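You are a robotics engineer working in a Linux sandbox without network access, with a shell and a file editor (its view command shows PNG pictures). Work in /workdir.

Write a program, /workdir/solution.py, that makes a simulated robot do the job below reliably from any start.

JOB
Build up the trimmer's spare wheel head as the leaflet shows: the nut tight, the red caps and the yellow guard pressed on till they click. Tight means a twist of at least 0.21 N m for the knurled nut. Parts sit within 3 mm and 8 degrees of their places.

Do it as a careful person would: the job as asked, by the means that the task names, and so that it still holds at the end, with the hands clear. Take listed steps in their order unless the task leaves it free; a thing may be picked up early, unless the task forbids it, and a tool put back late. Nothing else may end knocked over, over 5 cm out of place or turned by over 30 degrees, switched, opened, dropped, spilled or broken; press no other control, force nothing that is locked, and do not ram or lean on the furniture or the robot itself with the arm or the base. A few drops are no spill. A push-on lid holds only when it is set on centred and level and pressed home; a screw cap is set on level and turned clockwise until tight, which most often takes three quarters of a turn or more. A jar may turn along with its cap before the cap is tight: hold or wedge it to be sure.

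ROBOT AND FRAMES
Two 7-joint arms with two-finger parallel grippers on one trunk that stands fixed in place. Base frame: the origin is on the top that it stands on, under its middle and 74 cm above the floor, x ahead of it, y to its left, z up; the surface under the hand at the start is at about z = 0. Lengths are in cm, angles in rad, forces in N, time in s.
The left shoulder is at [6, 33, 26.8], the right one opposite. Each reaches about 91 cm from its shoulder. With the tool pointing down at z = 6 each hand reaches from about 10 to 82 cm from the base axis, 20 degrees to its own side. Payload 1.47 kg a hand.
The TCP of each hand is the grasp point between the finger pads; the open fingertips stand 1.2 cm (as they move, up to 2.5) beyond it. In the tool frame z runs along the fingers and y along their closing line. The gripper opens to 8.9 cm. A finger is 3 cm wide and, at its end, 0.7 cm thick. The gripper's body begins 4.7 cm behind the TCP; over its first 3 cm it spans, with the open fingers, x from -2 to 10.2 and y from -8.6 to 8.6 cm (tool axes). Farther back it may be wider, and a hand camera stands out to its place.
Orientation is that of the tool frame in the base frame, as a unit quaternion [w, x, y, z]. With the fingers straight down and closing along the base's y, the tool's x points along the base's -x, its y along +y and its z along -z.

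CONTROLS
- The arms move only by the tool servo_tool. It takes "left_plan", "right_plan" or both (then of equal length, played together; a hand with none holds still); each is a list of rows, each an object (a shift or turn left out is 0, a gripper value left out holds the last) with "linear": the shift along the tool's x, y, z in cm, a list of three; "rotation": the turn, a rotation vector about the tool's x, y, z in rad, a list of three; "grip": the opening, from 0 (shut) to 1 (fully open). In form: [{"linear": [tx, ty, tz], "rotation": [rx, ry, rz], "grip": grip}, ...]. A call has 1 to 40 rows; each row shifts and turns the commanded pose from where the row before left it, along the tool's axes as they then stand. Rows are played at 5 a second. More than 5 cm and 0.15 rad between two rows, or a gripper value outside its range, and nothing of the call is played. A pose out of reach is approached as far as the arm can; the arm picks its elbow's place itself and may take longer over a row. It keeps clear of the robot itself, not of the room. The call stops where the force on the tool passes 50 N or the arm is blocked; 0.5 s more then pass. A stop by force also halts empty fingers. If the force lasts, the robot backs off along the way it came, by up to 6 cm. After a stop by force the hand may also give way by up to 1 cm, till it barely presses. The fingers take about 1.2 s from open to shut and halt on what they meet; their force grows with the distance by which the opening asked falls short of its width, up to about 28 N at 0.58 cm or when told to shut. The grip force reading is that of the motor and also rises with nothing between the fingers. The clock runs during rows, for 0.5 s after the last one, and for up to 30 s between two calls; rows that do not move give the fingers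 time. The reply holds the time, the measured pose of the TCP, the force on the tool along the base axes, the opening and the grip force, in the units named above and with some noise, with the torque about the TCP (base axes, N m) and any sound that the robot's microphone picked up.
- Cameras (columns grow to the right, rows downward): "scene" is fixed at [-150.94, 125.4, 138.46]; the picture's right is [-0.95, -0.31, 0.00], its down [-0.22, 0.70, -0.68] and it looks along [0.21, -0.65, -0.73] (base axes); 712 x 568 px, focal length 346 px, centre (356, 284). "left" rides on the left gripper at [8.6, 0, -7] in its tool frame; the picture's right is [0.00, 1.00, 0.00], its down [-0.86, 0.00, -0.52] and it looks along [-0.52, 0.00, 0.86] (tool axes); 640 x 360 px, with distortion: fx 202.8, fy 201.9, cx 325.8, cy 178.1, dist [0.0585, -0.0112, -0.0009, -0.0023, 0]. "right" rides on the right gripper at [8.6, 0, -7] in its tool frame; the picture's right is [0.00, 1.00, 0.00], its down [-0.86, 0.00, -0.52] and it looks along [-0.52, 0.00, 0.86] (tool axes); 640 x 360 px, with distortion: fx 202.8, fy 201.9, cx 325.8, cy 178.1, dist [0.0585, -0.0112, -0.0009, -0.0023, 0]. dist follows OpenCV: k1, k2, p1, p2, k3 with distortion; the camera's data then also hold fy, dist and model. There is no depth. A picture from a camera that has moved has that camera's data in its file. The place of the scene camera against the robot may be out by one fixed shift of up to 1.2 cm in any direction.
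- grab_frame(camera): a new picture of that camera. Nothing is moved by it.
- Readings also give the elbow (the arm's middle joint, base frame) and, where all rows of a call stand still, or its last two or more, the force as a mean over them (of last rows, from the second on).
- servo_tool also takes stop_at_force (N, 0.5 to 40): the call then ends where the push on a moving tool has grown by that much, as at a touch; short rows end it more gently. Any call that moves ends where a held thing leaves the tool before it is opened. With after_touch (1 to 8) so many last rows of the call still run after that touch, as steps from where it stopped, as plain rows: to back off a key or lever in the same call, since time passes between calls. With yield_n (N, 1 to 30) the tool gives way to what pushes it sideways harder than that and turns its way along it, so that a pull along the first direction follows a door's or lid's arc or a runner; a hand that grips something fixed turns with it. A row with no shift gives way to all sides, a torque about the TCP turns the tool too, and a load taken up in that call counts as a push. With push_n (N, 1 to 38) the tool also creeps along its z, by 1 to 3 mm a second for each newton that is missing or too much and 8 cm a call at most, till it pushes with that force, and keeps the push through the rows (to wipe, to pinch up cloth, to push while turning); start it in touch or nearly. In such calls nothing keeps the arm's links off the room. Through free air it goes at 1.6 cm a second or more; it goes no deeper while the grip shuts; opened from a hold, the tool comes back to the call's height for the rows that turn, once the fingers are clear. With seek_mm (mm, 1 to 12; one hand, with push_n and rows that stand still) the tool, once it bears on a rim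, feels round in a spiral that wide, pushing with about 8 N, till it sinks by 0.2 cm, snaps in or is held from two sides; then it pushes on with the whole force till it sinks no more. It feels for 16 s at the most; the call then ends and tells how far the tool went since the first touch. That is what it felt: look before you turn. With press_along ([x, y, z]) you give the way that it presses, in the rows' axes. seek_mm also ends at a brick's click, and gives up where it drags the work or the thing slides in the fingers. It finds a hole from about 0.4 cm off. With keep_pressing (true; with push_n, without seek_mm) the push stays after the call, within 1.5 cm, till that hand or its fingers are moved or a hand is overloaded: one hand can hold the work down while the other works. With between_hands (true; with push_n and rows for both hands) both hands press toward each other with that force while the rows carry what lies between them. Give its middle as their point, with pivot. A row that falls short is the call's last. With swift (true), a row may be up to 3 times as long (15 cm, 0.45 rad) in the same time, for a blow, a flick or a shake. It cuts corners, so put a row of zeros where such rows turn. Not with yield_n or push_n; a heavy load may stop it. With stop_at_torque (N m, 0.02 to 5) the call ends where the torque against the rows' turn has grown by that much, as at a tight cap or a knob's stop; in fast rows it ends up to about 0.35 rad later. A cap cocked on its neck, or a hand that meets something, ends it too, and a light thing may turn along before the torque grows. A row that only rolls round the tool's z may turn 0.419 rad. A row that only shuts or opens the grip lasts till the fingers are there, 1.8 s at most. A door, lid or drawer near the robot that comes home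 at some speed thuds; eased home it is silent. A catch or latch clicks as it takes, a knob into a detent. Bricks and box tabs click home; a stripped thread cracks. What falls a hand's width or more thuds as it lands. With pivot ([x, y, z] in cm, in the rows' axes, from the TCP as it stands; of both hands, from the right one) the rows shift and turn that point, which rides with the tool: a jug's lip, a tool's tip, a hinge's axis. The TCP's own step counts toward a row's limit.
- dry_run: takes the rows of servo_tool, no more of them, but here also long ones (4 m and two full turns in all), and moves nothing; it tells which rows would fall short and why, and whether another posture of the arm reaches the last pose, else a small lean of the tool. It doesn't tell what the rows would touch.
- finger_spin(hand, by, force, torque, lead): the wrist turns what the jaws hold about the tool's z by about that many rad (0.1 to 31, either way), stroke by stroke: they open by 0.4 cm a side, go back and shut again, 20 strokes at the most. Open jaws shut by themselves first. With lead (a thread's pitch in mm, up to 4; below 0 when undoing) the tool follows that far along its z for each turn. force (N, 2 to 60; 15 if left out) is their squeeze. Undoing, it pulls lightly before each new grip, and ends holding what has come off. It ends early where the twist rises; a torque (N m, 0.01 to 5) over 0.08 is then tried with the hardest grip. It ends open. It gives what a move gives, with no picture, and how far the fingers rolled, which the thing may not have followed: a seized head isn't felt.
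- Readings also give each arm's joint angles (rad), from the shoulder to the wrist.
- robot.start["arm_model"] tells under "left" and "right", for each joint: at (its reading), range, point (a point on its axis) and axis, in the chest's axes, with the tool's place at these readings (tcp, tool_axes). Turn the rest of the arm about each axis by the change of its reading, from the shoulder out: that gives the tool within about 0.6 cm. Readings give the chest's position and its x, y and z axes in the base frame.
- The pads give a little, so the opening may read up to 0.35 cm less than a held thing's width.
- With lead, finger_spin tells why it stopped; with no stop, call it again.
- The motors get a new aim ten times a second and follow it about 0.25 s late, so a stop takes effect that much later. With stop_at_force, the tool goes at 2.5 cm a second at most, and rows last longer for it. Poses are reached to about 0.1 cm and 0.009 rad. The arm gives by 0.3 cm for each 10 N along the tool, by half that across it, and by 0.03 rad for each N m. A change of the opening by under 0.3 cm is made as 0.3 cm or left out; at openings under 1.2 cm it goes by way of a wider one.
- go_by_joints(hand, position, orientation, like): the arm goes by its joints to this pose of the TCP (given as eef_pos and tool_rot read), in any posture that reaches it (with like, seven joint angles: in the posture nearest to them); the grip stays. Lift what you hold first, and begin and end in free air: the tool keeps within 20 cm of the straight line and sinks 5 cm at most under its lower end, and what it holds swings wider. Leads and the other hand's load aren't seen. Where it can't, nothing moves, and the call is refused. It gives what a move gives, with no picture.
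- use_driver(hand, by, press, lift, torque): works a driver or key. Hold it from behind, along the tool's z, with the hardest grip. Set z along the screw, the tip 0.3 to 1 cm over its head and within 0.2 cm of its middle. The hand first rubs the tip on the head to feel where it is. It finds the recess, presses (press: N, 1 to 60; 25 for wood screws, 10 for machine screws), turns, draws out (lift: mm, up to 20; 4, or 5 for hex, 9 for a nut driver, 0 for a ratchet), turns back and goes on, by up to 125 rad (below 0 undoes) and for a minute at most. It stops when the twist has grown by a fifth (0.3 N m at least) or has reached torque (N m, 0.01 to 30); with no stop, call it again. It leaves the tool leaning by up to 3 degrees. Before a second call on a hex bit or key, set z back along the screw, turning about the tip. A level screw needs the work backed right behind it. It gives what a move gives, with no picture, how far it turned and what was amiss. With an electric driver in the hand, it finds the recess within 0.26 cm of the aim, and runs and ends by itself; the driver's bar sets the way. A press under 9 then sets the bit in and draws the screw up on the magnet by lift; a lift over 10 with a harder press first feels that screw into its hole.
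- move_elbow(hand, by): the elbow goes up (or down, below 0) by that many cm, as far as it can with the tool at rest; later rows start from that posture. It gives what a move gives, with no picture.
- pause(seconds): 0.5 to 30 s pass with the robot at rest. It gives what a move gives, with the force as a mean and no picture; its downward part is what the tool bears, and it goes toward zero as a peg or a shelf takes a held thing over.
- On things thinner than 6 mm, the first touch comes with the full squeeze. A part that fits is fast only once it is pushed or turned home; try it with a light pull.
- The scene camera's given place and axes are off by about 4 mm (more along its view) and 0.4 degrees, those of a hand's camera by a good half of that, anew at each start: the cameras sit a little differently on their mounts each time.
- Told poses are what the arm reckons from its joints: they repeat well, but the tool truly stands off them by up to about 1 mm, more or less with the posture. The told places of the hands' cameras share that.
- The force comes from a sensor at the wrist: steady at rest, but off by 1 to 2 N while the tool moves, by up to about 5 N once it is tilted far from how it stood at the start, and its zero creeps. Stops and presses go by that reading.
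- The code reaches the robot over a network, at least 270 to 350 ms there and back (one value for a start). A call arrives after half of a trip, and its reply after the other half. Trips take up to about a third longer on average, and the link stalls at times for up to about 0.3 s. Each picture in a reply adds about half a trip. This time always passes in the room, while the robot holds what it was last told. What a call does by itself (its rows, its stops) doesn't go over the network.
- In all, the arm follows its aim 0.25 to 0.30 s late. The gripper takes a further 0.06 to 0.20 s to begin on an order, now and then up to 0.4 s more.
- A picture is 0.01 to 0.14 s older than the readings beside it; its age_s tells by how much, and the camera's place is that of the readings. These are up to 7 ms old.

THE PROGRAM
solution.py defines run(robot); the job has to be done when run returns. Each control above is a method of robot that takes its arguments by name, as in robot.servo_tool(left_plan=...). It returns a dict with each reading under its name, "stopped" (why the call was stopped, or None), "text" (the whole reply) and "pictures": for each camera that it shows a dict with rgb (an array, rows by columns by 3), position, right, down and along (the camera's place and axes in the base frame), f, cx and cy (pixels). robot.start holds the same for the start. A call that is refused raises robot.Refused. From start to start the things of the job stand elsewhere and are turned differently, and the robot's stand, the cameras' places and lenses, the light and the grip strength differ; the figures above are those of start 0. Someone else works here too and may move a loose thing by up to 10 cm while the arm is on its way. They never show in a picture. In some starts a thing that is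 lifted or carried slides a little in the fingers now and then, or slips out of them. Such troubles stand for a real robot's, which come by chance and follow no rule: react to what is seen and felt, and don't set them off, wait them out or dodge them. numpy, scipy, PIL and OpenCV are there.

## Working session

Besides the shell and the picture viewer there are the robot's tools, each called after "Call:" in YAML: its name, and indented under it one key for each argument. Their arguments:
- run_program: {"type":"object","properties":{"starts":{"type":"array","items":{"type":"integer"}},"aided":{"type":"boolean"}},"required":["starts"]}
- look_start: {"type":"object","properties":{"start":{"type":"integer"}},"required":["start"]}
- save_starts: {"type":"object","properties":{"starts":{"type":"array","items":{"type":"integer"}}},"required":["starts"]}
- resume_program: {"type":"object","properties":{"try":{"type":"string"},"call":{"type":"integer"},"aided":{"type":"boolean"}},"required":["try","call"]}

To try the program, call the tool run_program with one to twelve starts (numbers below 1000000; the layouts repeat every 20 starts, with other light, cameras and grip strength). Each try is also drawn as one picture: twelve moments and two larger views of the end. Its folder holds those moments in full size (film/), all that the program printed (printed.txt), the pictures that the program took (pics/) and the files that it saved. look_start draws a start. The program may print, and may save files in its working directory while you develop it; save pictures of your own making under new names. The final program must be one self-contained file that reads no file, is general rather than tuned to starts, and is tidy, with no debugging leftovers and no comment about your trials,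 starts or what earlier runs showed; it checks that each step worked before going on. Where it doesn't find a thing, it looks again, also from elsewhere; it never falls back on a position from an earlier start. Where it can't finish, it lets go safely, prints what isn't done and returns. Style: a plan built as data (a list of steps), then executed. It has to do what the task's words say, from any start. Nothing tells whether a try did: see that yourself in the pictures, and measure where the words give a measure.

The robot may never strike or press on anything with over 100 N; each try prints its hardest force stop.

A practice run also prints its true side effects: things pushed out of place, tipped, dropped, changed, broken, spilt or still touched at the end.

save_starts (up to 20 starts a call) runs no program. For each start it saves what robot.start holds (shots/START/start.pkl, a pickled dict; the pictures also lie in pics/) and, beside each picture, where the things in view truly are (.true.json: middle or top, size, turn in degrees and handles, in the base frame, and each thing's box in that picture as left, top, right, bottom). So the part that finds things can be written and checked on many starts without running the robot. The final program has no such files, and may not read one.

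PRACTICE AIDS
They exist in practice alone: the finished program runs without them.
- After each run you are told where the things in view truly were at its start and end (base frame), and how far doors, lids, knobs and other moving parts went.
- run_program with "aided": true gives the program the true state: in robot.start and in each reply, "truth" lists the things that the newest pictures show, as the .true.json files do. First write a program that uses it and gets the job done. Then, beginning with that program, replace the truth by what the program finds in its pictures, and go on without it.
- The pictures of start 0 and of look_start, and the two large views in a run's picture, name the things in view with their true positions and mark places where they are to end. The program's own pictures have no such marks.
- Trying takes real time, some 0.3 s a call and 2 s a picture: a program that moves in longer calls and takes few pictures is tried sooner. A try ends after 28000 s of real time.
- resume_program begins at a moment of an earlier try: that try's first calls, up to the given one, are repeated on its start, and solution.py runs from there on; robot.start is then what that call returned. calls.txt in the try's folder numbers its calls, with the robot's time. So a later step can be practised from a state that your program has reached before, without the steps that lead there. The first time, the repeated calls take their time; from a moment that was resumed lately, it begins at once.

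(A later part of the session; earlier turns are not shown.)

```bash
cd /workdir && cat src/c_vision.py
```

```text
# ---------------------------------------------------------------- seeing

def fingertip(gap):
    """How far the fingertips stand beyond the TCP at an opening."""
    return np.sqrt(5.5 ** 2 - (gap / 2 - .888) ** 2) - 2.974


def finger_solids(gap):
    """Pad, backing, knuckle and link of both fingers, in the tool's frame."""
    y, z = gap / 2, fingertip(gap)
    link = np.vstack([box(-1.4, 1.4, y + .2, y + 2.1, z - 5.2, z - 3.9), box(-1.4, 1.4, 1.2, max(5.3, y + 3.6), -5.6, -4.7)])
    finger = [box(-1.52, 1.52, y, y + .7, z - 3.9, z), box(-.8, .8, y + .6, y + 1.35, z - 4.2, z - .8), link]
    return finger + [solid * [1, -1, 1] for solid in finger]


def sample(image, pixels):
    """Bilinear values of an image at an array of (column, row)."""
    grid = pixels.reshape(len(pixels), -1, 2).astype(np.float32)
    values = cv2.remap(image, grid[..., 0], grid[..., 1], cv2.INTER_LINEAR, borderMode=cv2.BORDER_REPLICATE)
    return values.reshape(pixels.shape[:-1] + image.shape[2:])


def camera_pose(picture):
    u, _, vt = np.linalg.svd(np.array([picture['right'], picture['down'], picture['along']], float).T)
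    return Pose(picture['position'], u @ vt)


@dataclass
class Camera:
    """What is known of a hand's camera: its told place on the tool, the error of that, and the bench's tint in it."""
    mount: Pose
    error: np.ndarray = field(default_factory=lambda: np.zeros(6))
    bench_tint: np.ndarray = None


HIDDEN = -1


class View:
    """One picture of a hand's camera, with the place it was taken from."""

    def __init__(self, picture, camera, gap):
        self.told = camera_pose(picture)
        self.tool = self.told @ camera.mount.inverse()
        self.correct(camera.error)
        self.focal = np.array([picture['f'], picture.get('fy', picture['f'])])
        self.centre = np.array([picture['cx'], picture['cy']])
        self.lens = np.array(picture.get('dist', np.zeros(5)), float)
        self.image = cv2.GaussianBlur(np.asarray(picture['rgb'], np.float32), (0, 0), .6)
        self.size = np.array(self.image.shape[1::-1])
        self.fingers = Shape(finger_solids(gap), spacing=20)
        logs = np.log(cv2.GaussianBlur(self.image, (0, 0), .7) + 4)
        tint = logs[..., [0, 2]] - logs[..., [1]]
        if camera.bench_tint is None:
            camera.bench_tint = self.commonest(tint)
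        misfit = [length((tint - camera.bench_tint - middle) / spread) for middle, spread in COLOURS.values()]
        self.colour = np.argmin(misfit + [np.full_like(misfit[0], 3.2)], axis=0)
        self.colour[self.covered(self.fingers, self.tool, 2)] = HIDDEN
        self.colour[self.size[1] - 24:] = HIDDEN
        green, bench = self.image[..., 1], self.coloured(['bench'])
        self.shade = green / np.median(green[bench] if bench.sum() > 2000 else green)
        blueness = (tint - camera.bench_tint) @ (-1, 1) + .035 * np.log(self.shade + .01)      # shadows are bluish
        neutral = self.coloured(['slate', 'grey'])
        self.colour[neutral] = np.where(blueness[neutral] > .085, *map(list(COLOURS).index, ['slate', 'grey']))
        warm = cv2.erode(self.coloured(['yellow', 'tan']).astype(np.uint8), np.ones((3, 3)))
        self.colour[self.coloured(['grey']) & (cv2.dilate(warm, np.ones((11, 11))) > 0)] = HIDDEN       # blurred borders

    def commonest(self, tint):
        """The commonest pale green tint at the bench's height."""
        spots = np.mgrid[12:50, -55:55, :1].reshape(3, -1).T
        tints = sample(tint, self.project(spots[self.shows(spots)]))
        tints = tints[length(tints - (-.3, -.2)) < .22]
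        alike = length(tints[:, None] - tints[::10]) < .05
        return np.median(tints[alike[:, alike.sum(0).argmax()]], axis=0)

    def correct(self, mount_error):
        self.camera = self.told @ Pose().nudged(mount_error)

    def project(self, points):
        local = (points - self.camera.p) @ self.camera.R
        flat = local[..., :2] / np.maximum(local[..., 2:], .1)
        flat *= np.minimum(1, 2.2 / (length(flat)[..., None] + 1e-9))
        x, y = flat[..., 0], flat[..., 1]
        k1, k2, p1, p2, k3 = self.lens
        r2 = x * x + y * y
        gain = 1 + r2 * (k1 + r2 * (k2 + r2 * k3))
        bent = np.stack([x * gain + 2 * p1 * x * y + p2 * (r2 + 2 * x * x),
                         y * gain + 2 * p2 * x * y + p1 * (r2 + 2 * y * y)], -1)
        return bent * self.focal + self.centre

    def rays(self, pixels):
        """The directions in which the pixels look."""
        flat = (np.asarray(pixels, float).reshape(-1, 1, 2) - self.centre) / self.focal
        flat = cv2.undistortPointsIter(flat, np.eye(3), self.lens, None, None, (3, 20, 1e-7)).reshape(-1, 2)
        return unit(np.c_[flat, np.ones(len(flat))] @ self.camera.R.T)

    def on_plane(self, pixels, z):
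        """Where the rays through the pixels meet the level plane at height z."""
        rays = self.rays(pixels)
        return self.camera.p + rays * ((z - self.camera.p[2]) / np.minimum(rays[:, 2], -1e-3))[:, None]

    def shows(self, points, others=()):
        """Tells for each point whether it is in the picture and not behind a finger or another thing."""
        pixels = self.project(points)
        seen = ((pixels > 3) & (pixels < self.size - [4, 24])).all(1)
        for shape, pose, margin in [(self.fingers, self.tool, .08)] + [(t.kind.shape, t.pose, -.02) for t in others]:
            back = pose.inverse()
            seen &= ~shape.hides(back(self.camera.p), back(points), margin)
        return seen

    def covered(self, shape, pose, margin):
        """The pixels that a shape covers, and those within margin of them."""
        mask = np.zeros(self.image.shape[:2], np.uint8)
        for solid in shape.solids:
            cv2.fillConvexPoly(mask, cv2.convexHull(self.project(pose(solid)).round().astype(np.int32)), 1)
        return cv2.dilate(mask, np.ones((2 * margin + 1,) * 2)) > 0

    def coloured(self, colours):
        return np.isin(self.colour, [list(COLOURS).index(name) for name in colours])

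    def fill(self, thing):
        """The share of a thing's silhouette that has its colours."""
        inside = self.covered(thing.kind.shape, thing.pose, 0) & (self.colour != HIDDEN)
        return np.count_nonzero(inside & self.coloured(thing.kind.colours)) / max(np.count_nonzero(inside), 1)

    def belies(self, thing):
        """Tells whether a cap read as standing on one end shows the other; only its underside has a dark hole."""
        if thing.kind is not CAP or abs(thing.pose.R[2, 2]) < .9:
            return False
        rings = [thing.middle + layer(circle(radius, sides=12), .75) for radius in (.22, .65)]
        middle, rim = [np.median(sample(self.image, self.project(ring)).sum(1)) for ring in rings]
        return (middle < .75 * rim) != thing.fallen

    def patches(self, kind, explained=(), least_shade=0.):
        """The convex hulls of the patches that look like a kind of thing, largest first, without what is explained."""
        mask = (self.coloured(kind.colours) & (self.shade >= least_shade)).astype(np.uint8)
        for thing in explained:
            mask[self.covered(thing.kind.shape, thing.pose, 2)] = 0
        mask = cv2.morphologyEx(mask, cv2.MORPH_OPEN, np.ones((3, 3)))
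        count, labels, stats, _ = cv2.connectedComponentsWithStats(mask)
        areas, hulls = stats[:, cv2.CC_STAT_AREA], []
        for label in sorted(range(1, count), key=lambda label: -areas[label]):
            if areas[label] > 30 and kind.shade[0] < np.median(self.shade[labels == label]) < kind.shade[1]:
                hulls.append(cv2.convexHull(np.argwhere(labels == label)[:, ::-1].astype(np.float32)))
        return hulls

    def may_be(self, patch, kind, point):
        """Tells whether a patch is whole and about as large as a thing of this kind looks at a point."""
        extent = cv2.minEnclosingCircle(patch)[1] * ((point - self.camera.p) @ self.camera.R[:, 2]) / self.focal[0]
        return .45 < extent / kind.shape.radius < 1.9 and ((patch > 1) & (patch < self.size - [2, 26])).all()

    def overlap(self, points, patch):
        """How well the points' silhouette and a patch cover each other in the picture, from 0 to 1."""
        hulls = [cv2.convexHull(self.project(points).astype(np.float32))[:, 0], patch[:, 0]]
        both = np.clip(np.vstack(hulls), 0, self.size - [1, 24])
        scale = 120 / (np.ptp(both, axis=0) + 1)
        first, second = [cv2.fillConvexPoly(np.zeros((120, 120), np.uint8), ((hull - both.min(0)) * scale * 8).astype(np.int32),
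                                            1, shift=3) for hull in hulls]
        return np.count_nonzero(first & second) / max(np.count_nonzero(first | second), 1)


class Outline:
    """The edges of a shape as a view should show them, and the search for them in its picture."""

    def __init__(self, view, shape, pose, others=()):
        index = shape.edges(pose.inverse()(view.camera.p))
        index = index[view.shows(pose(shape.points[index]), others)] if len(index) else index
        self.view, self.index, self.points = view, index, shape.points[index]
        self.pixels = view.project(pose(self.points))
        along = view.project(pose(self.points + shape.steps[index])) - self.pixels
        self.weight = np.minimum(length(along), 4)
        self.along = unit(along)
        self.across = self.along[:, ::-1] * [1, -1]

    def contrast(self, reach):
        """Offsets across the edges, and the relative contrast at each, as points by offsets."""
        offsets = np.arange(-np.ceil(reach) - 1, np.ceil(reach) + 1.25, .5)
        line = self.pixels[:, None] + offsets[:, None] * self.across[:, None]
        colours = sum(sample(self.view.image, line + side * self.along[:, None]) for side in (-1, 0, 1)) / 3
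        step = length(colours[:, 2:] - colours[:, :-2])
        return offsets[1:-1], step, np.sqrt(length(colours[:, 1:-1]) + 40)

    def match(self, reach):
        """For each point: the offset of the likeliest edge, and how clear that edge is (0 to 1)."""
        offsets, step, scale = self.contrast(reach)
        before, here, after = step[:, :-2], step[:, 1:-1], step[:, 2:]
        clear = (here / scale[:, 1:-1]) ** 2
        clear = np.where((here >= before) & (here > after), clear / (clear + .5), 0)
        best = (clear * np.exp(-(offsets[1:-1] / reach) ** 2)).argmax(1)
        at = np.arange(len(best)), best
        fine = .25 * (after[at] - before[at]) / np.maximum(2 * here[at] - before[at] - after[at], 1e-6)
        return offsets[1:-1][best] + np.clip(fine, -.25, .25), clear[at]


def fit(views, shape, place, spread, reaches=(4, 2.5, 1.5, 1.5), others=()):
    """Finds the unknowns with which the shape's edges fall on edges in the pictures.

    place(unknowns, view) gives the shape's pose (and may correct the view); spread tells how far
    each unknown is expected to be from 0. Returns the unknowns and the share of edges found.
    """
    spread = np.asarray(spread, float)
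    unknowns, support = np.zeros(len(spread)), 0.
    for reach in reaches:
        slopes, misses, weights, total = [], [], [], 1e-9
        for view in views:
            outline = Outline(view, shape, place(unknowns, view), others)
            if len(outline.index) < 4:
                continue
            miss, clear = outline.match(reach)
            moved = [view.project(place(unknowns + step, view)(outline.points)) for step in np.eye(len(spread)) * 1e-4]
            slopes.append(((np.array(moved) - outline.pixels) * outline.across).sum(2).T / 1e-4)
            misses.append(miss)
            weights.append(clear * outline.weight)
            total += outline.weight.sum()
        if not slopes:
            break
        slopes, misses, weights = np.vstack(slopes), np.concatenate(misses), np.concatenate(weights)
        change = np.zeros(len(spread))
        for _ in range(6):
            trust = weights / (1 + ((misses - slopes @ change) / (.4 * reach)) ** 2) ** 2
            change = np.linalg.solve((slopes.T * trust) @ slopes + np.diag(spread ** -2),
                                     (slopes.T * trust) @ misses - unknowns / spread ** 2)
        unknowns = unknowns + change
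        support = (weights * np.exp(-((misses - slopes @ change) / .9) ** 2)).sum() / total
    for view in views:
        place(unknowns, view)
    return unknowns, support


FLAT = [0, 1, 5]


def refit(views, thing, spread, reaches=(4, 2.5, 1.5, 1.5), others=(), axes=np.eye(3)):
    """The thing where its edges are seen, and the share of them found.

    spread holds the expected errors of its place and turn, along and about the given axes.
    """
    free = np.flatnonzero(spread)
    basis = np.kron(np.eye(2), axes)[:, free]

    def place(unknowns, _=None):
        return thing.pose.nudged(basis @ unknowns)

    unknowns, support = fit(views, thing.kind.shape, place, np.array(spread)[free], reaches, others)
    return Thing(thing.kind, place(unknowns), thing.score), support


def centre_of(patch):
    moments = cv2.moments(patch)
    return np.array([moments['m10'], moments['m01']]) / moments['m00']


def meeting_point(sightings):
    """The point nearest to the rays through the middles of the patches, and by how much they miss it."""
    eyes = [view.camera.p for view, _ in sightings]
    across = [np.eye(3) - np.outer(ray, ray) for view, patch in sightings for ray in view.rays(centre_of(patch))]
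    point = np.linalg.solve(sum(across), sum(matrix @ eye for matrix, eye in zip(across, eyes)))
    return point, max(length(matrix @ (point - eye)) for matrix, eye in zip(across, eyes))


def lay_on(view, patch, kind, rotation, floor):
    """A thing of this kind, turned so, that rests on the floor where the patch is seen."""
    middle = rotation @ kind.shape.middle
    foot = floor - (kind.shape.corners @ rotation.T)[:, 2].min()
    spot = view.on_plane(centre_of(patch), foot + middle[2])[0]
    return Thing(kind, Pose(spot - middle, rotation))


def cover(sightings, thing):
    """How well a thing covers its patch in each view, from 0 to 1."""
    return np.mean([view.overlap(thing.corners, patch) for view, patch in sightings])


def slide_onto(sightings, thing, stride, free=FLAT):
    """Shifts and turns a thing, in ever smaller strides, till it best covers its patch in each view."""
    steps = np.eye(6)[free] / np.repeat([1, thing.kind.shape.radius], 3)
    best = Thing(thing.kind, thing.pose, cover(sightings, thing))
    while stride > .08:
        pivot = Pose(best.middle)
        trials = [Thing(thing.kind, pivot.nudged(stride * step) @ pivot.inverse() @ best.pose) for step in (*steps, *-steps)]
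        for trial in trials:
            trial.score = cover(sightings, trial)
        trial = max(trials, key=lambda trial: trial.score)
        if trial.score > best.score + 1e-3:
            best = trial
        else:
            stride /= 2
    return best


def first_guesses(sightings, kind, place):
    """The likeliest turns of a small thing for each way it can rest; place(rotation) puts the thing so turned."""
    guesses, least = [], .4
    for rest in [np.eye(3), *kind.falls]:
        yaws = [0] if kind.round and abs(rest[2, 2]) > .99 else range(0, 360, 20)
        turned = [place(about_z(yaw) @ rest) for yaw in yaws]
        for guess in turned:
            guess.score = cover(sightings, guess)
        least, kept = max(least, *(guess.score - .2 for guess in turned)), []
        for guess in sorted(turned, key=lambda guess: -guess.score):
            if len(kept) < 5 and guess.score > least and not any(guess.pose.near(other.pose, 9, 30) for other in kept):
                kept.append(guess)
        guesses += kept
    return guesses


def read_as(sightings, guess, spread, others=()):
    """The guess fitted to the patches and then to the edges, with a score for both."""
    guess = slide_onto(sightings, guess, .3, np.flatnonzero(np.array(spread) >= .1))
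    reaches = (8, 6, 4, 2.5, 1.5, 1.5) if guess.kind is SHIELD else (4, 2.5, 1.5, 1.5)
    views = [view for view, _ in sightings]
    thing, support = refit(views, guess, spread, reaches, others)
    thing.score = cover(sightings, thing) * np.sqrt(support) * .7 ** sum(view.belies(thing) for view in views)
    return thing


def readings_on(view, patch, kind, floor):
    """The ways in which a patch can be a small thing of this kind that rests on the floor."""
    sightings, lean = [(view, patch)], .05 if kind is SHIELD else 0
    for guess in first_guesses(sightings, kind, lambda rotation: lay_on(view, patch, kind, rotation, floor)):
        thing = read_as(sightings, guess, [.3, .3, 1.9 * lean, lean, lean, .15])
        thing.score *= 1 if guess.pose.tilt < 1 else .85
        yield thing


def readings_at(sightings, kind, middle, floor, others):
    """The ways in which patches of two views can be one small thing of this kind, be it level, leaning or fallen."""
    for guess in first_guesses(sightings, kind, lambda rotation: Thing(kind, Pose(middle - rotation @ kind.shape.middle, rotation))):
        leaning = read_as(sightings, guess, [.3, .3, .3, .2, .2, .15], others)
        flat = read_as(sightings, guess, [.3, .3, .3, .01, .01, .15], others)
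        if abs(flat.foot - floor) < .5:
            flat = read_as(sightings, Thing(kind, flat.pose.raised(floor - flat.foot)), [.2, .2, .05, .003, .003, .05], others)
        for thing, odds in ((flat, 1), (leaning, 1 if kind is SHIELD else .93)):
            thing.score *= odds * (.92 if thing.fallen else .8 if thing.pose.tilt > 18 else 1)
            if thing.foot > floor - .5:
                yield thing


def read_again(views, thing, others):
    """A known thing fitted to the edges alone, for where its patch runs into something of like colour."""
    lean = .15 if thing.kind is SHIELD else .02
    thing, support = refit(views, thing, [.3, .3, .2, lean, lean, .1], (6, 4, 2.5, 1.5, 1.5), others)
    thing.score = .85 * min(view.fill(thing) * (not view.belies(thing)) for view in views) * np.sqrt(support)
    return thing
```

```bash
cd /workdir && cat src/d_bench.py src/e_hand.py
```

```text
# ---------------------------------------------------------------- what is where

SHOULDERS = {'left': np.array([6., 33.]), 'right': np.array([6., -33.])}
ROBOT_BODY = Thing(Kind('robot', (), Shape(
    [post(radius, centre, 0, height) for centre in SHOULDERS.values() for radius, height in ((6.4, 1.5), (5, 34))]
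    + [post(8.3, (-3, 0), 0, 8), post(5, (-3, 0), 0, 60)], spacing=1.5)), Pose())


class Trouble(Exception):
    """A step can't go on as planned."""


def outline_of(points):
    """The convex hull of points, seen from above."""
    return cv2.convexHull(points[:, :2].astype(np.float32))[:, 0]


def within(point, points):
    """How far a point lies inside the outline of others; below 0 outside it."""
    return cv2.pointPolygonTest(outline_of(points), (float(point[0]), float(point[1])), True)


def alike(one, other):
    return bool(set(one.colours) & set(other.colours))


def same_place(one, other):
    return one.kind is other.kind and length(one.middle - other.middle) < 2.5


def clash(view, one, other):
    """Two readings that can't both be true, as they stand for the same piece of the picture."""
    return (alike(one.kind, other.kind) and length(one.middle - other.middle) < 6
            and view.overlap(one.corners, cv2.convexHull(view.project(other.corners).astype(np.float32))) > .2)


class Bench:
    """The things on the bench, as last seen."""

    def __init__(self):
        self.leaflet = self.casting = None
        self.boards = []
        self.loose = []
        self.mounted = []       # the parts that are done, placed in the casting's frame
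        self.refuted = []       # readings that a close look did not bear out
        self.doubted = []       # readings on which a grasp failed

    @property
    def fitted(self):
        return [Thing(part.kind, self.casting.pose @ part.pose) for part in self.mounted]

    @property
    def things(self):
        return [thing for thing in (self.leaflet, self.casting, *self.boards, *self.loose, *self.fitted) if thing]

    @property
    def wanted(self):
        """The kinds of which some are still loose."""
        return [kind for kind in (BLOCK, *PARTS) if kind.count > sum(part.kind is kind for part in self.mounted)]

    def likeliest(self, kind):
        return max((thing for thing in self.loose if thing.kind is kind), key=lambda thing: thing.score, default=None)

    def mount(self, kind, seat):
        """Counts the part at a seat as done."""
        self.mounted.append(Thing(kind, seat))
        self.loose = [thing for thing in self.loose if not same_place(thing, self.fitted[-1])]

    def expect_fallen(self, part):
        """Takes a part that slipped to lie under the place where it was last held."""
        self.loose.append(Thing(part.kind, level(*part.pose.p[:2], self.floor(part.pose.p), part.pose.yaw)))

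    def floor(self, point):
        """The height of the top that lies under a point."""
        bases = self.boards + [thing for thing in self.loose if thing.kind is BLOCK]
        tops = [thing.pose(solid) for thing in bases for solid in thing.kind.shape.solids]
        if self.casting:
            tops += [self.casting.pose(solid) for solid in CASTING.shape.solids[:2]]
        return max([0.] + [top[:, 2].max() for top in tops if within(point, top) > 0])

    def in_work_area(self, view, point, beyond=0):
        """Tells whether a point is in sight and in front of the robot, or no more than so far beyond that area."""
        return (4 - beyond < point[0] < 58 + beyond and abs(point[1]) < 64 + beyond
                and all(length(point[:2] - base) > 8 for base in SHOULDERS.values())
                and within(point, self.leaflet.corners) < -1 and view.shows(point[None], [self.leaflet, ROBOT_BODY])[0])

    def find_leaflet(self, view):
        """Its pictures cut the leaflet's white into pieces, so the largest of these are tried together."""
        pieces = [patch for patch in view.patches(LEAFLET, least_shade=1.1)[:5] if cv2.contourArea(patch) > 300]
        readings = [self.large_thing(view, cv2.convexHull(np.vstack(some)), LEAFLET, [0])
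                    for count in (1, 2, 3) for some in combinations(pieces, count)]
        readings = [thing for thing in readings if thing.score > .45 and 30 < thing.pose.p[0] < 68]
        self.leaflet = max(readings, key=lambda thing: thing.score, default=None)
        return self.leaflet is not None

    def large_thing(self, view, patch, kind, yaws):
        guesses = [lay_on(view, patch, kind, about_z(yaw), 0) for yaw in yaws]
        guess = max((slide_onto([(view, patch)], guess, kind.shape.radius / 6) for guess in guesses), key=lambda thing: thing.score)
        thing, support = refit([view], guess, [.6, .6, 0, 0, 0, .06], (8, 4, 2.5, 2))
        thing.score = guess.score * np.sqrt(support)
        return thing

    def find_casting(self, view):
        patches = [patch for patch in view.patches(CASTING, [self.leaflet]) if cv2.contourArea(patch) > 150
                   and self.in_work_area(view, view.on_plane(centre_of(patch), 2)[0])]
        if patches:
            patch = cv2.convexHull(np.vstack(patches))
            rough = self.large_thing(view, patch, CASTING, (0, 45, 90, 135))
            ends = [Thing(CASTING, rough.pose @ level(0, 0, 0, yaw)) for yaw in (0, 180)]
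            casting, support = max((refit([view], end, [.3, .3, 0, 0, 0, .02]) for end in ends), key=lambda r: r[1])
            if rough.score * view.shows(rough.corners).mean() > .4:
                self.casting = casting
                return True
        return False

    def note_boards(self, view):
        for patch in view.patches(BOARD, [self.leaflet])[:2]:
            if cv2.contourArea(patch) > 3000 and self.in_work_area(view, view.on_plane(centre_of(patch), .9)[0]):
                board = self.large_thing(view, patch, BOARD, (-30, 0, 30))
                board.score *= view.shows(board.corners).mean()
                same = [known for known in self.boards if length(known.middle - board.middle) < 18]
                if board.score > max([.2] + [known.score if view.fill(known) > .6 else .45 for known in same]):
                    self.boards = [known for known in self.boards if known not in same] + [board]

    def patches(self, view, kind):
        return view.patches(kind, [self.leaflet] + [thing for thing in self.fitted if alike(thing.kind, kind)])

    def readings(self, view, kind):
        """The ways in which patches of a view can be loose things of this kind."""
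        for patch in self.patches(view, kind):
            spot = view.on_plane(centre_of(patch), 2)[0]
            if view.may_be(patch, kind, spot) and self.in_work_area(view, spot, beyond=12):
                floors = {self.floor(view.on_plane(centre_of(patch), z)[0]) for z in (1.5, 5.4)}
                for floor in floors | {min(self.floor(spot), .9)}:
                    for thing in readings_on(view, patch, kind, floor):
                        thing.score *= 1 if floor < 1.7 and self.in_work_area(view, spot) else .75
                        if thing.score > .35 and self.stands(thing):
                            thing.score *= .6 ** sum(same_place(thing, other) for other in self.refuted)
                            yield thing

    def stands(self, thing):
        if thing.kind is BLOCK:
            return abs(thing.foot - .9) < .1
        return abs(thing.foot - self.floor(thing.middle)) < (.9 if thing.kind is SHIELD else .1)

    def refute(self, thing):
        """Gives up a reading, and trusts later ones at its place less."""
        self.loose = [other for other in self.loose if not same_place(thing, other)]
        self.refuted.append(thing)

    def hidden_share(self, eye, thing):
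        """The share of a thing that is behind other things or, as eye sees it, runs into one of its own colour."""
        points = thing.pose(thing.kind.shape.points[::5])
        hidden = np.zeros(len(points), bool)
        for other in self.obstacles(but=thing):
            if other.kind is not BOARD and other.kind is not BLOCK:
                ends, margin = (eye + 1.3 * (points - eye), .3) if alike(other.kind, thing.kind) else (points, -.03)
                hidden |= other.kind.shape.hides(other.pose.inverse()(eye), other.pose.inverse()(ends), margin)
        return hidden.mean()

    def merge(self, views, readings, benefit):
        """Takes the best readings in place of the known things they clash with, unless these scored better by the benefit."""
        fresh = []
        for thing in sorted(readings, key=lambda thing: -thing.score):
            rivals = [known for known in self.loose if any(clash(view, thing, known) for view in views)]
            if not any(known in fresh or known.score > thing.score + benefit for known in rivals):
                self.loose = [known for known in self.loose if known not in rivals] + [thing]
                fresh.append(thing)
        return fresh

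    def note(self, view):
        """Brings the boards and loose things up to date with a view."""
        self.note_boards(view)
        self.loose = [thing for thing in self.loose if thing.kind in self.wanted and (
            view.fill(thing) > .25 or view.shows(thing.corners, self.obstacles(but=thing)).mean() < .4)]
        self.merge([view], [thing for kind in self.wanted for thing in self.readings(view, kind)], .12)

    def locate(self, views, expected):
        """The part that two views show at or near the expected one, however it stands or lies; None if they show none."""
        others = [thing for thing in self.things if thing.kind is CASTING or thing.kind.grip and not alike(thing.kind, expected.kind)]
        readings = [read_again(views, thing, others) for thing in self.loose
                    if thing.kind.grip and alike(thing.kind, expected.kind) and length(thing.middle - expected.middle) < 12]
        for kind in (kind for kind in self.wanted if kind.grip and alike(kind, expected.kind)):
            for patches in product(*[self.patches(view, kind) for view in views]):
                sightings = list(zip(views, patches))
                middle, miss = meeting_point(sightings)
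                if (miss < .2 + .15 * kind.shape.radius and length(middle - expected.middle) < 12 and -.5 < middle[2] < 11
                        and all(view.may_be(patch, kind, middle) for view, patch in sightings)):
                    readings += readings_at(sightings, kind, middle, min(self.floor(middle), middle[2]), others)
        readings = [thing for thing in readings if thing.score > .42]
        for thing in readings:
            sunk = thing.foot < self.floor(min(thing.corners, key=lambda corner: corner[2])) - .5
            thing.score *= .8 ** sunk * .87 ** sum(thing.pose.near(other.pose, 1.5, 20) for other in self.doubted)
        fresh = self.merge(views, readings, 1)
        found = [thing for thing in fresh if thing.kind is expected.kind]
        if found:
            self.loose = [thing for thing in self.loose if thing in found or not same_place(thing, expected)]
        return min(found, key=lambda thing: length(thing.middle - expected.middle), default=None)

    def obstacles(self, but=None):
        return [thing for thing in self.things if thing is not but] + [ROBOT_BODY]

    def is_free(self, outline, margin):
        """Tells whether an outline on the bench lies on one flat top, and by a margin clear of all things."""
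        return len({self.floor(point) for point in outline}) == 1 and not any(
            within(point, thing.corners) > -margin - (thing not in self.loose) * 2.5
            for thing in self.things if thing.kind is not BOARD for point in (outline.mean(0), *outline))

    def free_spots(self, shoulder, near, radius):
        """Flat places for a part of this radius where a hand can work upright; the roomy and near ones first."""
        spots = [np.array([x, y]) for x in range(14, 44, 2) for y in range(-58, 60, 2)
                 if 25 < length((x, y) - shoulder) < 46 and length((x, y) - near[:2]) > 4]
        for reach, spot in product((radius + 2, radius + .5, radius * .6), sorted(spots, key=lambda spot: length(spot - near[:2]))):
            if self.is_free(circle(reach, *spot, sides=12), 1.5):
                yield np.array([*spot, self.floor(spot)])


# ---------------------------------------------------------------- a hand

FULL_GAP = 8.87
SLIPPED = 'the held thing left the tool'
HAND_BODY = [box(-2.6, 2.6, -5.3, 5.3, -7.7, -4.7), box(-3.7, 3.7, -5.3, 5.3, -17, -7.7), box(-6, -3.5, -2.5, 2.5, -12, -8),
             box(2.6, 10.7, -4.5, 4.5, -11, -5.6), prism(circle(5, sides=8), -30, -17)]


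def grown(solids, sideways, lengthways):
    steps = box(-sideways, sideways, -sideways, sideways, -lengthways, lengthways)
    clouds = [(solid[:, None] + steps).reshape(-1, 3) for solid in solids]
    return Shape([cloud[ConvexHull(cloud).vertices] for cloud in clouds], spacing=.5)


@lru_cache(maxsize=None)
def hand_shape(gap, sideways, lengthways=.12):
    """The hand at an opening, with a margin around it."""
    return grown(finger_solids(gap) + HAND_BODY, sideways, lengthways)


@lru_cache(maxsize=None)
def with_margin(kind):
    return grown(kind.shape.solids, .9, .9)


def lowest(pose, gap):
    return pose(hand_shape(round(gap, 1), 0., 0.).corners)[:, 2].min()


def attitude(pose):
    """The tool's yaw, and its lean in the axes so turned."""
    lean, yaw = lean_and_yaw(pose.R @ POINTING_DOWN)
    return yaw, about_z(-yaw) @ lean


def backed(pose, distance):
    return pose @ Pose((0, 0, -distance))


def centred(pose, kind):
    """A part's pose in the tool's frame once the shutting fingers have squared and centred it."""
    if kind.round and abs(pose.R[1, 2]) < .7:
        across = np.array([0, 1, 0]) - pose.R[1, 2] * pose.R[:, 2]
    else:
        across = max(pose.R.T, key=lambda axis: abs(axis[1]))
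    R = turn(np.cross(across / length(across) * np.sign(across[1]), (0, 1, 0))) @ pose.R
    point = np.array(kind.grip.tips) if kind is SHIELD and abs(R[1, 0]) > .7 else kind.shape.middle
    return Pose(pose(point) * [1, 0, 1] - R @ point, R)


class OutOfReach(Trouble):
    """This hand can't set the part on; the other one may."""


class Dropped(Trouble):
    """A part is no longer between the fingers."""

    def __init__(self, part):
        super().__init__(f'the {part.kind.name} slipped out of the fingers')
        self.part = part


class Hand:
    def __init__(self, robot, name):
        self.robot, self.name = robot, name
        self.side = 1 if name == 'left' else -1
        self.shoulder = SHOULDERS[name]
        self.pose = Pose()
        self.load = None        # the part in the fingers, placed in the tool's frame
        self.rest_pitch = 0.    # the tool's pitch at which that part is to be set down
        self.least_gap = 0.     # below this opening the part is gone
        self.clicked = False
        self.failures = 0       # how often it could not reach the place of the present step
        self.read(robot.start)
        self.camera = Camera(self.pose.inverse() @ camera_pose(robot.start['pictures'][name]))

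    def read(self, reply):
        w, x, y, z = reply[f'{self.name}_tool_rot']
        before = self.pose.p
        self.pose = Pose(reply[f'{self.name}_eef_pos'], Rotation.from_quat([x, y, z, w]).as_matrix())
        self.gap = reply[f'{self.name}_finger_gap']
        self.last_joint = np.degrees(reply[f'{self.name}_joint angles'][6])
        self.clicked |= any('snap' in line or 'click' in line for line in reply['text'].split('\n') if line.startswith('heard'))
        if self.load and (self.gap < self.least_gap or SLIPPED in reply['text']):
            part, self.load, back = self.held, None, before - self.pose.p
            part.pose = part.pose.shifted(unit(back) * min(length(back), 5))
            raise Dropped(part)
        return reply

    @property
    def held(self):
        """The part in the fingers, placed in the base frame."""
        return Thing(self.load.kind, self.pose @ self.load.pose)

    def wrist_at(self, pose):
        """Where the wrist's housing, which stands off the tool's axis, would be at a pose near the present one."""
        return pose(about_z(180 + self.side * self.last_joint) @ (7.6, 0, -24.7))

    def bearing(self, pose):
        return heading(pose.p[:2] - self.shoulder)

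    def wind(self, pose):
        """The tool's yaw against the arm's bearing; the wrist can take it from 0 to 360."""
        return (attitude(pose)[0] - self.bearing(pose)) % 360

    def swung(self, pose, position):
        """The pose taken to another position, with the wrist wound the same."""
        return Pose(position, about_z(self.bearing(Pose(position)) - self.bearing(pose)) @ pose.R)

    def suits(self, pose, lenient=False):
        """Tells whether the arm can take a pose without folding up, stretching out or winding its wrist to the end."""
        wrist = backed(pose, 24.7).p
        out = length(wrist[:2] - self.shoulder)
        return 15 < out < 66 and np.hypot(out - 7.6, wrist[2] - 26.8) > 13.6 - .3 * lenient and (lenient or 15 < self.wind(pose) < 345)

    def path(self, goals, step, turn_step=7.5):
        """Poses in even steps from the present one through the goals, never turning the wrist past its ends."""
        here, poses = self.pose, []
        yaw, lean = attitude(here)
        rough = self.bearing(here) + 180 + self.side * self.last_joint
        yaw = rough + wrap(yaw - rough)
        for goal in goals:
            goal_yaw, goal_lean = attitude(goal)
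            swing = wrap(goal_yaw - yaw)
            if abs(swing) > 5:
                swing = self.bearing(goal) + self.wind(goal) - yaw
            turning = abs(swing) + np.degrees(length(goal_lean - lean))
            count = max(1, int(np.ceil(max(length(goal.p - here.p) / step, turning / turn_step))))
            poses += [Pose(here.p + (goal.p - here.p) * share,
                           about_z(yaw + swing * share) @ turn(lean + (goal_lean - lean) * share) @ POINTING_DOWN)
                      for share in np.arange(1, count + 1) / count]
            here, yaw, lean = goal, yaw + swing, goal_lean
        return poses

    def rows(self, poses):
        steps = [a.inverse() @ b for a, b in zip([self.pose] + poses, poses)]
        return [{'linear': step.p.tolist(), 'rotation': turn_vector(step.R).tolist()} for step in steps]

    def reaches(self, goals):
        for coarseness in (1, 2, 4):
            rows = self.rows(self.path(goals, 8 * coarseness, 20 * coarseness))
            if len(rows) <= 40:
                break
        try:
            return 'every row is in reach' in self.robot.dry_run(**{f'{self.name}_plan': rows})['text']
        except self.robot.Refused:
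            return False

    def servo(self, rows, **options):
        return self.read(self.robot.servo_tool(**{f'{self.name}_plan': rows}, **options))

    def move(self, goal, step=4., gap=None, **options):
        """Goes straight to a pose. Returns whether the way was free."""
        rows = self.rows(self.path([goal], step))
        if gap is not None:
            rows[0]['grip'] = min(gap / FULL_GAP, 1.)
        for first in range(0, len(rows), 40):
            reply = self.servo(rows[first:first + 40], **options)
            if reply['stopped']:
                return SLIPPED in reply['text']
        return True

    def go(self, goal, step=4., gap=None):
        """A move through free air. Where it fails, the hand goes back the way it came."""
        start = self.pose
        for _ in range(3):
            free = self.move(goal, step, gap)
            if not free or self.pose.near(goal, .4, 3):
                break
        if not (free and self.pose.near(goal, 1.5, 8)):
            self.move(start, step)
            raise Trouble(f'the {self.name} hand did not get through')

    def stands_over(self, goal, tolerance):
        return length(goal.p[:2] - self.pose.p[:2]) < tolerance

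    def settle(self, goal):
        """Takes the hand to a pose as exactly as the arm allows."""
        for _ in range(4):
            self.move(goal)
            if self.stands_over(goal, .045):
                return
        if not self.stands_over(goal, .13):
            raise OutOfReach(f'the {self.name} hand can\'t hold its place')

    def feel_to(self, goal, step=.1):
        """Creeps to a pose. Returns whether it touched something on the way."""
        return not self.move(goal, step, stop_at_force=4)

    def set_gap(self, gap):
        self.servo([{'grip': min(gap / FULL_GAP, 1.)}])

    def grip(self, thing, width):
        """Shuts the fingers on a thing. Returns whether they halted at its width."""
        self.set_gap(0)
        self.least_gap = max(width - .6, .1)
        if self.least_gap < self.gap < width + .3:
            self.load = Thing(thing.kind, centred(self.pose.inverse() @ thing.pose, thing.kind))
        return self.load is not None

    def release(self, slack):
        """Lets go of the part; returns it as it then stands."""
        thing, self.load = self.held, None
        self.set_gap(self.gap + 2 * slack)
        return thing

    def spin(self, angle, torque, lead):
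        """Turns the nut between the fingers. Returns the robot's account of it."""
        self.load = None
        return self.read(self.robot.finger_spin(hand=self.name, by=angle, force=15, torque=torque, lead=lead))['text']

    def look(self):
        return View(self.robot.grab_frame(camera=self.name)['pictures'][self.name], self.camera, self.gap)
```

```bash
cd /workdir && sed -n 1,290p src/f_job.py
```

```text
# ---------------------------------------------------------------- grasps

ROOM = [(.8, .8), (.6, .45), (.4, .25), (.25, .1)]       # slack of each finger and margin around the hand, roomiest first
PITCHES = (0, 10, 20, 28, -10, -20, -28)
RUN_UP = {SHIELD: 20, NUT: 10}      # flat parts that lie upside down are taken at this pitch, to be tipped the farther


@dataclass
class Grasp:
    pose: Pose
    width: float
    cost: float
    rest_pitch: float           # the tool's pitch at which the part is to be set down
    ready: bool = False         # whether the part can be set on as it is held
    gap: float = FULL_GAP


def least_height(pitch):
    """How high the middle of the fingertips must stay for their lower corner to clear the floor."""
    return .27 + 1.52 * np.sin(np.radians(abs(pitch)))


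def upright_grasps(thing):
    """Grasps with which a standing part can be set on. The nut can be spun only by an upright tool."""
    kind, grip = thing.kind, thing.kind.grip
    for pitch, yaw in product(PITCHES, range(0, 360, 15) if kind.round else (grip.yaw, grip.yaw + 180)):
        tips = about_z(yaw * kind.round) @ (*grip.tips[:2], max(grip.tips[2], least_height(pitch)))
        pose = thing.pose @ backed(tool_pose(tips, yaw, pitch), fingertip(grip.width))
        yield Grasp(pose, grip.width, 3 * bool(pitch) + abs(pitch) / 20 + .5 * (pitch < 0), pitch, kind is not NUT or not pitch)


def steepest_rest(load, gap, pitch):
    """The tool's pitch, as near as may be to a given one, at which the held part meets the floor before the hand."""
    for pitch in np.linspace(pitch, 0, 1 + int(abs(pitch) / 2)):
        pose = tool_pose((0, 0, 0), 0, pitch)
        if lowest(pose, gap) > Thing(load.kind, pose @ load.pose).foot + .16:
            break
    return pitch


def loose_grasps(thing):
    """Grasps with which a fallen part can be tipped upright and, failing these, any part be moved as it lies."""
    up, points = thing.pose.R[:, 2], thing.pose(thing.kind.shape.points)
    flat_axis = min(thing.pose.R.T[::-1] if not thing.kind.round else [up], key=lambda axis: abs(axis[2]))
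    underside = points[points[:, 2] < thing.foot + .8] - thing.middle

    def across(tips, yaw, pitch, cost, tipping=0):
        pose = tool_pose((*tips[:2], thing.foot + least_height(pitch)), yaw, pitch)
        local = pose.inverse()(points)
        spans = local[(np.abs(local[:, 0]) < 1.6) & (local[:, 2] < 0), 1]
        if len(spans) and .5 < np.ptp(spans) < 8.2:
            centre = Pose((0, (spans.min() + spans.max()) / 2, -fingertip(np.ptp(spans))))
            yield Grasp(pose @ centre, np.ptp(spans), cost, max(pitch - tipping, -72))

    for yaw in heading(flat_axis) + np.arange(0, 360, 30 if thing.kind.round and abs(up[2]) > .9 else 90):
        away = about_z(yaw)[:, 0]
        if thing.fallen and (away @ up < -.25 or up[2] < -.98):
            tips = thing.middle + away * max((underside @ away).max() - 2.25, -1.4)
            yield from across(tips, yaw, RUN_UP.get(thing.kind, 0) * (up[2] < -.8), 0, thing.pose.tilt)
        for pitch, shift in product(PITCHES, (0, .8, -.8)):
            yield from across(thing.middle + shift * away, yaw, pitch, 8 + abs(pitch) / 10 + abs(shift))


# ---------------------------------------------------------------- the work

HOVER = 7.8         # the height of a part's underside just over the spindles
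CLEAR = 13.5        # the height of the TCP well over the finished head


@dataclass
class Step:
    what: str
    kind: Kind
    seat: Pose              # the part's place on the casting
    depth: float            # how far it goes onto its pins
    finish: Callable        # what makes it fast and checks it, once it is set on


class Fitter:
    def __init__(self, robot):
        self.robot, self.bench = robot, Bench()
        self.hands = [Hand(robot, name) for name in SHOULDERS]
        self.at_work = self.hands[1]
        self.missed = []        # the poses of grasps that failed

    # ------------------------------------------------------------ getting about

    def way_is_clear(self, hand, goals, gap, margin):
        """Tells whether the hand and its load pass from the first pose through the others without a touch."""
        things, shape = self.bench.obstacles(), hand_shape(round(gap, 1), margin, 1.2)
        poses = hand.path(goals, 2, 12)[len(hand.path(goals[:1], 2, 12)) - 1:]
        if not all(hand.suits(pose, lenient=True) and lowest(pose, gap) > 1.2 for pose in poses):
            return False
        return not any(collides(shape, pose, things) or hand.load and collides(with_margin(hand.load.kind), pose @ hand.load.pose, things)
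                       for pose in [poses[-1], *poses])

    def route(self, hand, goal, gap):
        """Poses that lead up, over everything in the way and down to the goal; None if there are none."""
        start, ways, things = hand.pose, [], self.bench.obstacles()
        if any(collides(hand_shape(round(gap, 1), .1), goal.raised(height), things) for height in (0, 2, 4, 8)):
            return None
        for lift in (0, 2, 4, 7, 11, 16):
            height = min(max(start.p[2], goal.p[2]) + lift, max(28, start.p[2]))
            first, last = [Pose((*end.p[:2], height), end.R) if lift else end for end in (start, goal)]
            ways.append((lift, [first, last]))
            for cost, spot in ((8, start.p[:2]), (8, goal.p[:2]), (12, (32, 24 * hand.side))):
                ways.append((lift + cost, [first, *[hand.swung(end, (*spot, height)) for end in (start, goal)], last]))
        for margin in (1., .25):
            for _, way in sorted(ways, key=lambda way: way[0]):
                if self.way_is_clear(hand, way, min(gap, hand.gap), margin):
                    return way + [goal]
        return None

    def travel(self, hand, goal, gap=None, then=()):
        """Takes the hand to a pose from which it can go on through further ones. Returns whether there was a way."""
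        if self.at_work is not hand:
            self.park()
            self.at_work = hand
        way = self.route(hand, goal, gap or hand.gap)
        if not (way and hand.reaches([*way, *then])):
            return False
        for pose in way:
            if not hand.pose.near(pose, .3, 1.2):
                hand.go(pose, 2.5 if hand.load else 4.5, gap if gap and gap < hand.gap - .3 else None)
        if gap and abs(hand.gap - gap) > .3:
            hand.set_gap(gap)
        return True

    def park(self):
        """Takes the hand at work out to its own side."""
        hand = self.at_work
        if not any(self.travel(hand, tool_pose((29, 48 * hand.side, 24), yaw * hand.side)) for yaw in (90, 180, 0)):
            raise Trouble(f'the {hand.name} hand has no way out')

    # ------------------------------------------------------------ finding things

    def views_from(self, hand, stations):
        """A view from each station (position, yaw and pitch) that the hand can get to."""
        for station in stations:
            if hand.suits(tool_pose(*station)) and self.travel(hand, tool_pose(*station), FULL_GAP):
                yield hand.look()

    def views_of(self, hand, thing):
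        """Close views of a thing from clearly different sides, those with the freest sight first."""
        sights = []
        for pitch, yaw in product((0, 15, -15, 30), range(0, 360, 36)):
            pose = backed(tool_pose(thing.middle, yaw, pitch), 8)
            if hand.suits(pose):
                eye = pose(hand.camera.mount.p)
                sights.append((8 * self.bench.hidden_share(eye, thing) + abs(pitch) / 20, pose, unit(eye - thing.middle)))
        while sights:
            sights.sort(key=lambda sight: sight[0] + abs(hand.wind(sight[1]) - hand.wind(hand.pose)) / 200)
            _, pose, ray = sights.pop(0)
            if self.travel(hand, pose, FULL_GAP):
                sights = [sight for sight in sights if sight[2] @ ray < np.cos(np.radians(32))]
                yield hand.look()

    def find_casting(self, hand):
        middle = self.bench.leaflet.pose.p[1]
        stations = [((x, middle + y * hand.side, 24), 90 * hand.side) for x, y in ((31, -3), (31, -11), (31, 8), (24, -3))]
        if not any(map(self.bench.find_casting, self.views_from(hand, stations))):
            raise Trouble('the casting was not found')

    def calibrate(self, hand):
        """Finds how the hand's camera sits on its mount, from views of the casting with the tool turned."""
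        casting = self.bench.casting
        yaws = np.array([0, 90, 180]) * hand.side
        views = list(self.views_from(hand, [(casting.pose((0, 0, CLEAR)) + about_z(yaw) @ (2, 0, 0), yaw) for yaw in yaws]))

        def place(unknowns, view):
            view.correct(unknowns[:6])
            return casting.pose.nudged(np.array([*unknowns[6:8], 0, 0, 0, unknowns[8]]))

        unknowns, support = fit(views, CASTING.shape, place, [.25] * 3 + [.005] * 3 + [.4, .4, .01], (10, 7, 4, 2.5, 1.5, 1.5))
        if support < .35:
            raise Trouble(f'the {hand.name} camera could not be checked on the casting')
        hand.camera.error = unknowns[:6]
        casting.pose = place(unknowns, views[0])

    def survey(self):
        left = self.hands[0]
        for hand in self.hands:
            hand.go(Pose((min(hand.pose.p[0], 31), hand.pose.p[1], max(hand.pose.p[2], 26)), hand.pose.R))
        if not any(map(self.bench.find_leaflet, self.views_from(left, [((31, y, 26), 0, 25) for y in (3, 15, -9)]))):
            raise Trouble('the leaflet was not found')
        self.find_casting(left)
        for hand in self.hands:
            self.calibrate(hand)
            middle = self.bench.casting.pose.p[1]
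            for view in self.views_from(hand, [((31, middle + y * hand.side, 24), 90 * hand.side) for y in (14, 32)]):
                self.bench.note(view)

    def search(self):
        """Views from all over the bench, with the hand at work first."""
        middle = self.bench.casting.pose.p[1]
        for x, z, yaw, ys in ((31, 24, 90, (-4, 14, 32)), (26, 20, 0, (0, 20, 36)), (32, 20, 180, (0, 20, 36))):
            for hand in sorted(self.hands, key=lambda hand: hand is not self.at_work):
                yield from self.views_from(hand, [((x, middle + y * hand.side, z), yaw * hand.side) for y in ys])

    def find(self, kind):
        """The likeliest loose part of this kind; where none is well known, it is searched for."""
        for view in chain([None], self.search()):
            if view:
                self.bench.note(view)
            part = self.bench.likeliest(kind)
            if part and part.score > .5:
                break
        if not part:
            raise Trouble(f'the {kind.name} was not found')
        return part

    def inspect(self, hand, thing):
        """Looks at a part from two sides. Returns it as it stands, with the views."""
        for _ in range(3):
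            views = list(islice(self.views_of(hand, thing), 2))
            if len(views) < 2:
                return None, views
            for view in views:
                self.bench.note(view)
            expected, thing = thing, self.bench.locate(views, thing)
            if not thing:
                self.bench.refute(expected)
                raise Trouble(f'no {expected.kind.name} was where it had been seen')
            if length(thing.middle - expected.middle) < 3:
                break
        return thing, views

    # ------------------------------------------------------------ taking a part

    def room(self, pose, width, floor, but=None):
        """The index of the roomiest way for the hand to stand open at a pose; None if it can't."""
        things = [thing for thing in self.bench.obstacles(but) if thing.top > floor + .25]
        if lowest(pose, width) > floor + .15:
            for index, (slack, margin) in enumerate(ROOM):
                if not collides(hand_shape(round(width + 2 * slack, 1), margin), pose, things):
                    return index
        return None

    def grasps(self, hand, thing):
        """The grasps for which there is room, the best first."""
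        grasps = [] if thing.fallen else list(upright_grasps(thing))
        if thing.fallen or thing.kind in (GUIDE, GUARD):
            grasps += loose_grasps(thing)
        for grasp in grasps:
            wind = hand.wind(grasp.pose)
            grasp.cost += abs(wind - hand.wind(hand.pose)) / 200 + abs(wind - 180) / 300
            grasp.cost += 3 * sum(grasp.pose.near(pose, 1.5, 35) for pose in self.missed)
            if grasp.ready and not thing.kind.round:
                grasp.cost += abs(hand.wind(self.bench.casting.pose @ thing.pose.inverse() @ grasp.pose) - 180) / 100
        fitting = []
        for grasp in sorted(grasps, key=lambda grasp: grasp.cost):
            if len(fitting) < 30 and hand.suits(grasp.pose):
                room = self.room(grasp.pose, grasp.width, thing.foot, but=thing)
                if room is not None:
                    grasp.cost += .3 * room ** 2
                    grasp.gap = min(grasp.width + 2 * ROOM[room][0], FULL_GAP)
                    fitting.append(grasp)
        return sorted(fitting, key=lambda grasp: grasp.cost)

    def close_on(self, hand, thing, grasp, views):
        """Takes the part, after a last look between the open fingers."""
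        self.missed.append(grasp.pose)
        self.bench.doubted.append(thing)
        hand.go(backed(grasp.pose, 3))
        if hand.feel_to(grasp.pose, .4) and length(hand.pose.p - grasp.pose.p) > .3:
            raise Trouble(f'the fingers met something on the way to the {thing.kind.name}')
        view, exact = hand.look(), thing
        if self.bench.hidden_share(view.camera.p, thing) < .4:
            seen, support = refit([view], thing, [.1, .1, .03, 0, 0, .01])
            if support * max(view.fill(seen), .5) < .15 or length(seen.middle - thing.middle) > .3:
                raise Trouble(f'the {thing.kind.name} was not between the fingers')
            exact = refit(views + [view], thing, [.1, .1, .1, .003, .003, .02], (2, 1.5))[0]
        if not hand.grip(exact, grasp.width):
            hand.set_gap(grasp.gap)
            raise Trouble(f'the fingers did not close on the {thing.kind.name}')
        hand.rest_pitch = grasp.rest_pitch
        self.missed.pop()
        self.bench.doubted.pop()
        if thing.kind is NUT and length(thing.pose.p - self.bench.casting.pose((*STUD, 6.5))) < .7:
            self.unscrew(hand)
        self.bench.loose.remove(thing)
        hand.go(hand.pose.raised(1.5), .5)

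    def unscrew(self, hand):
        """Spins the held nut off the stud, for a new start."""
        load = hand.load
        if not any('come off' in hand.spin(-25, torque=.6, lead=-1.) for _ in range(6)):
            raise Trouble('the nut did not come off')
```

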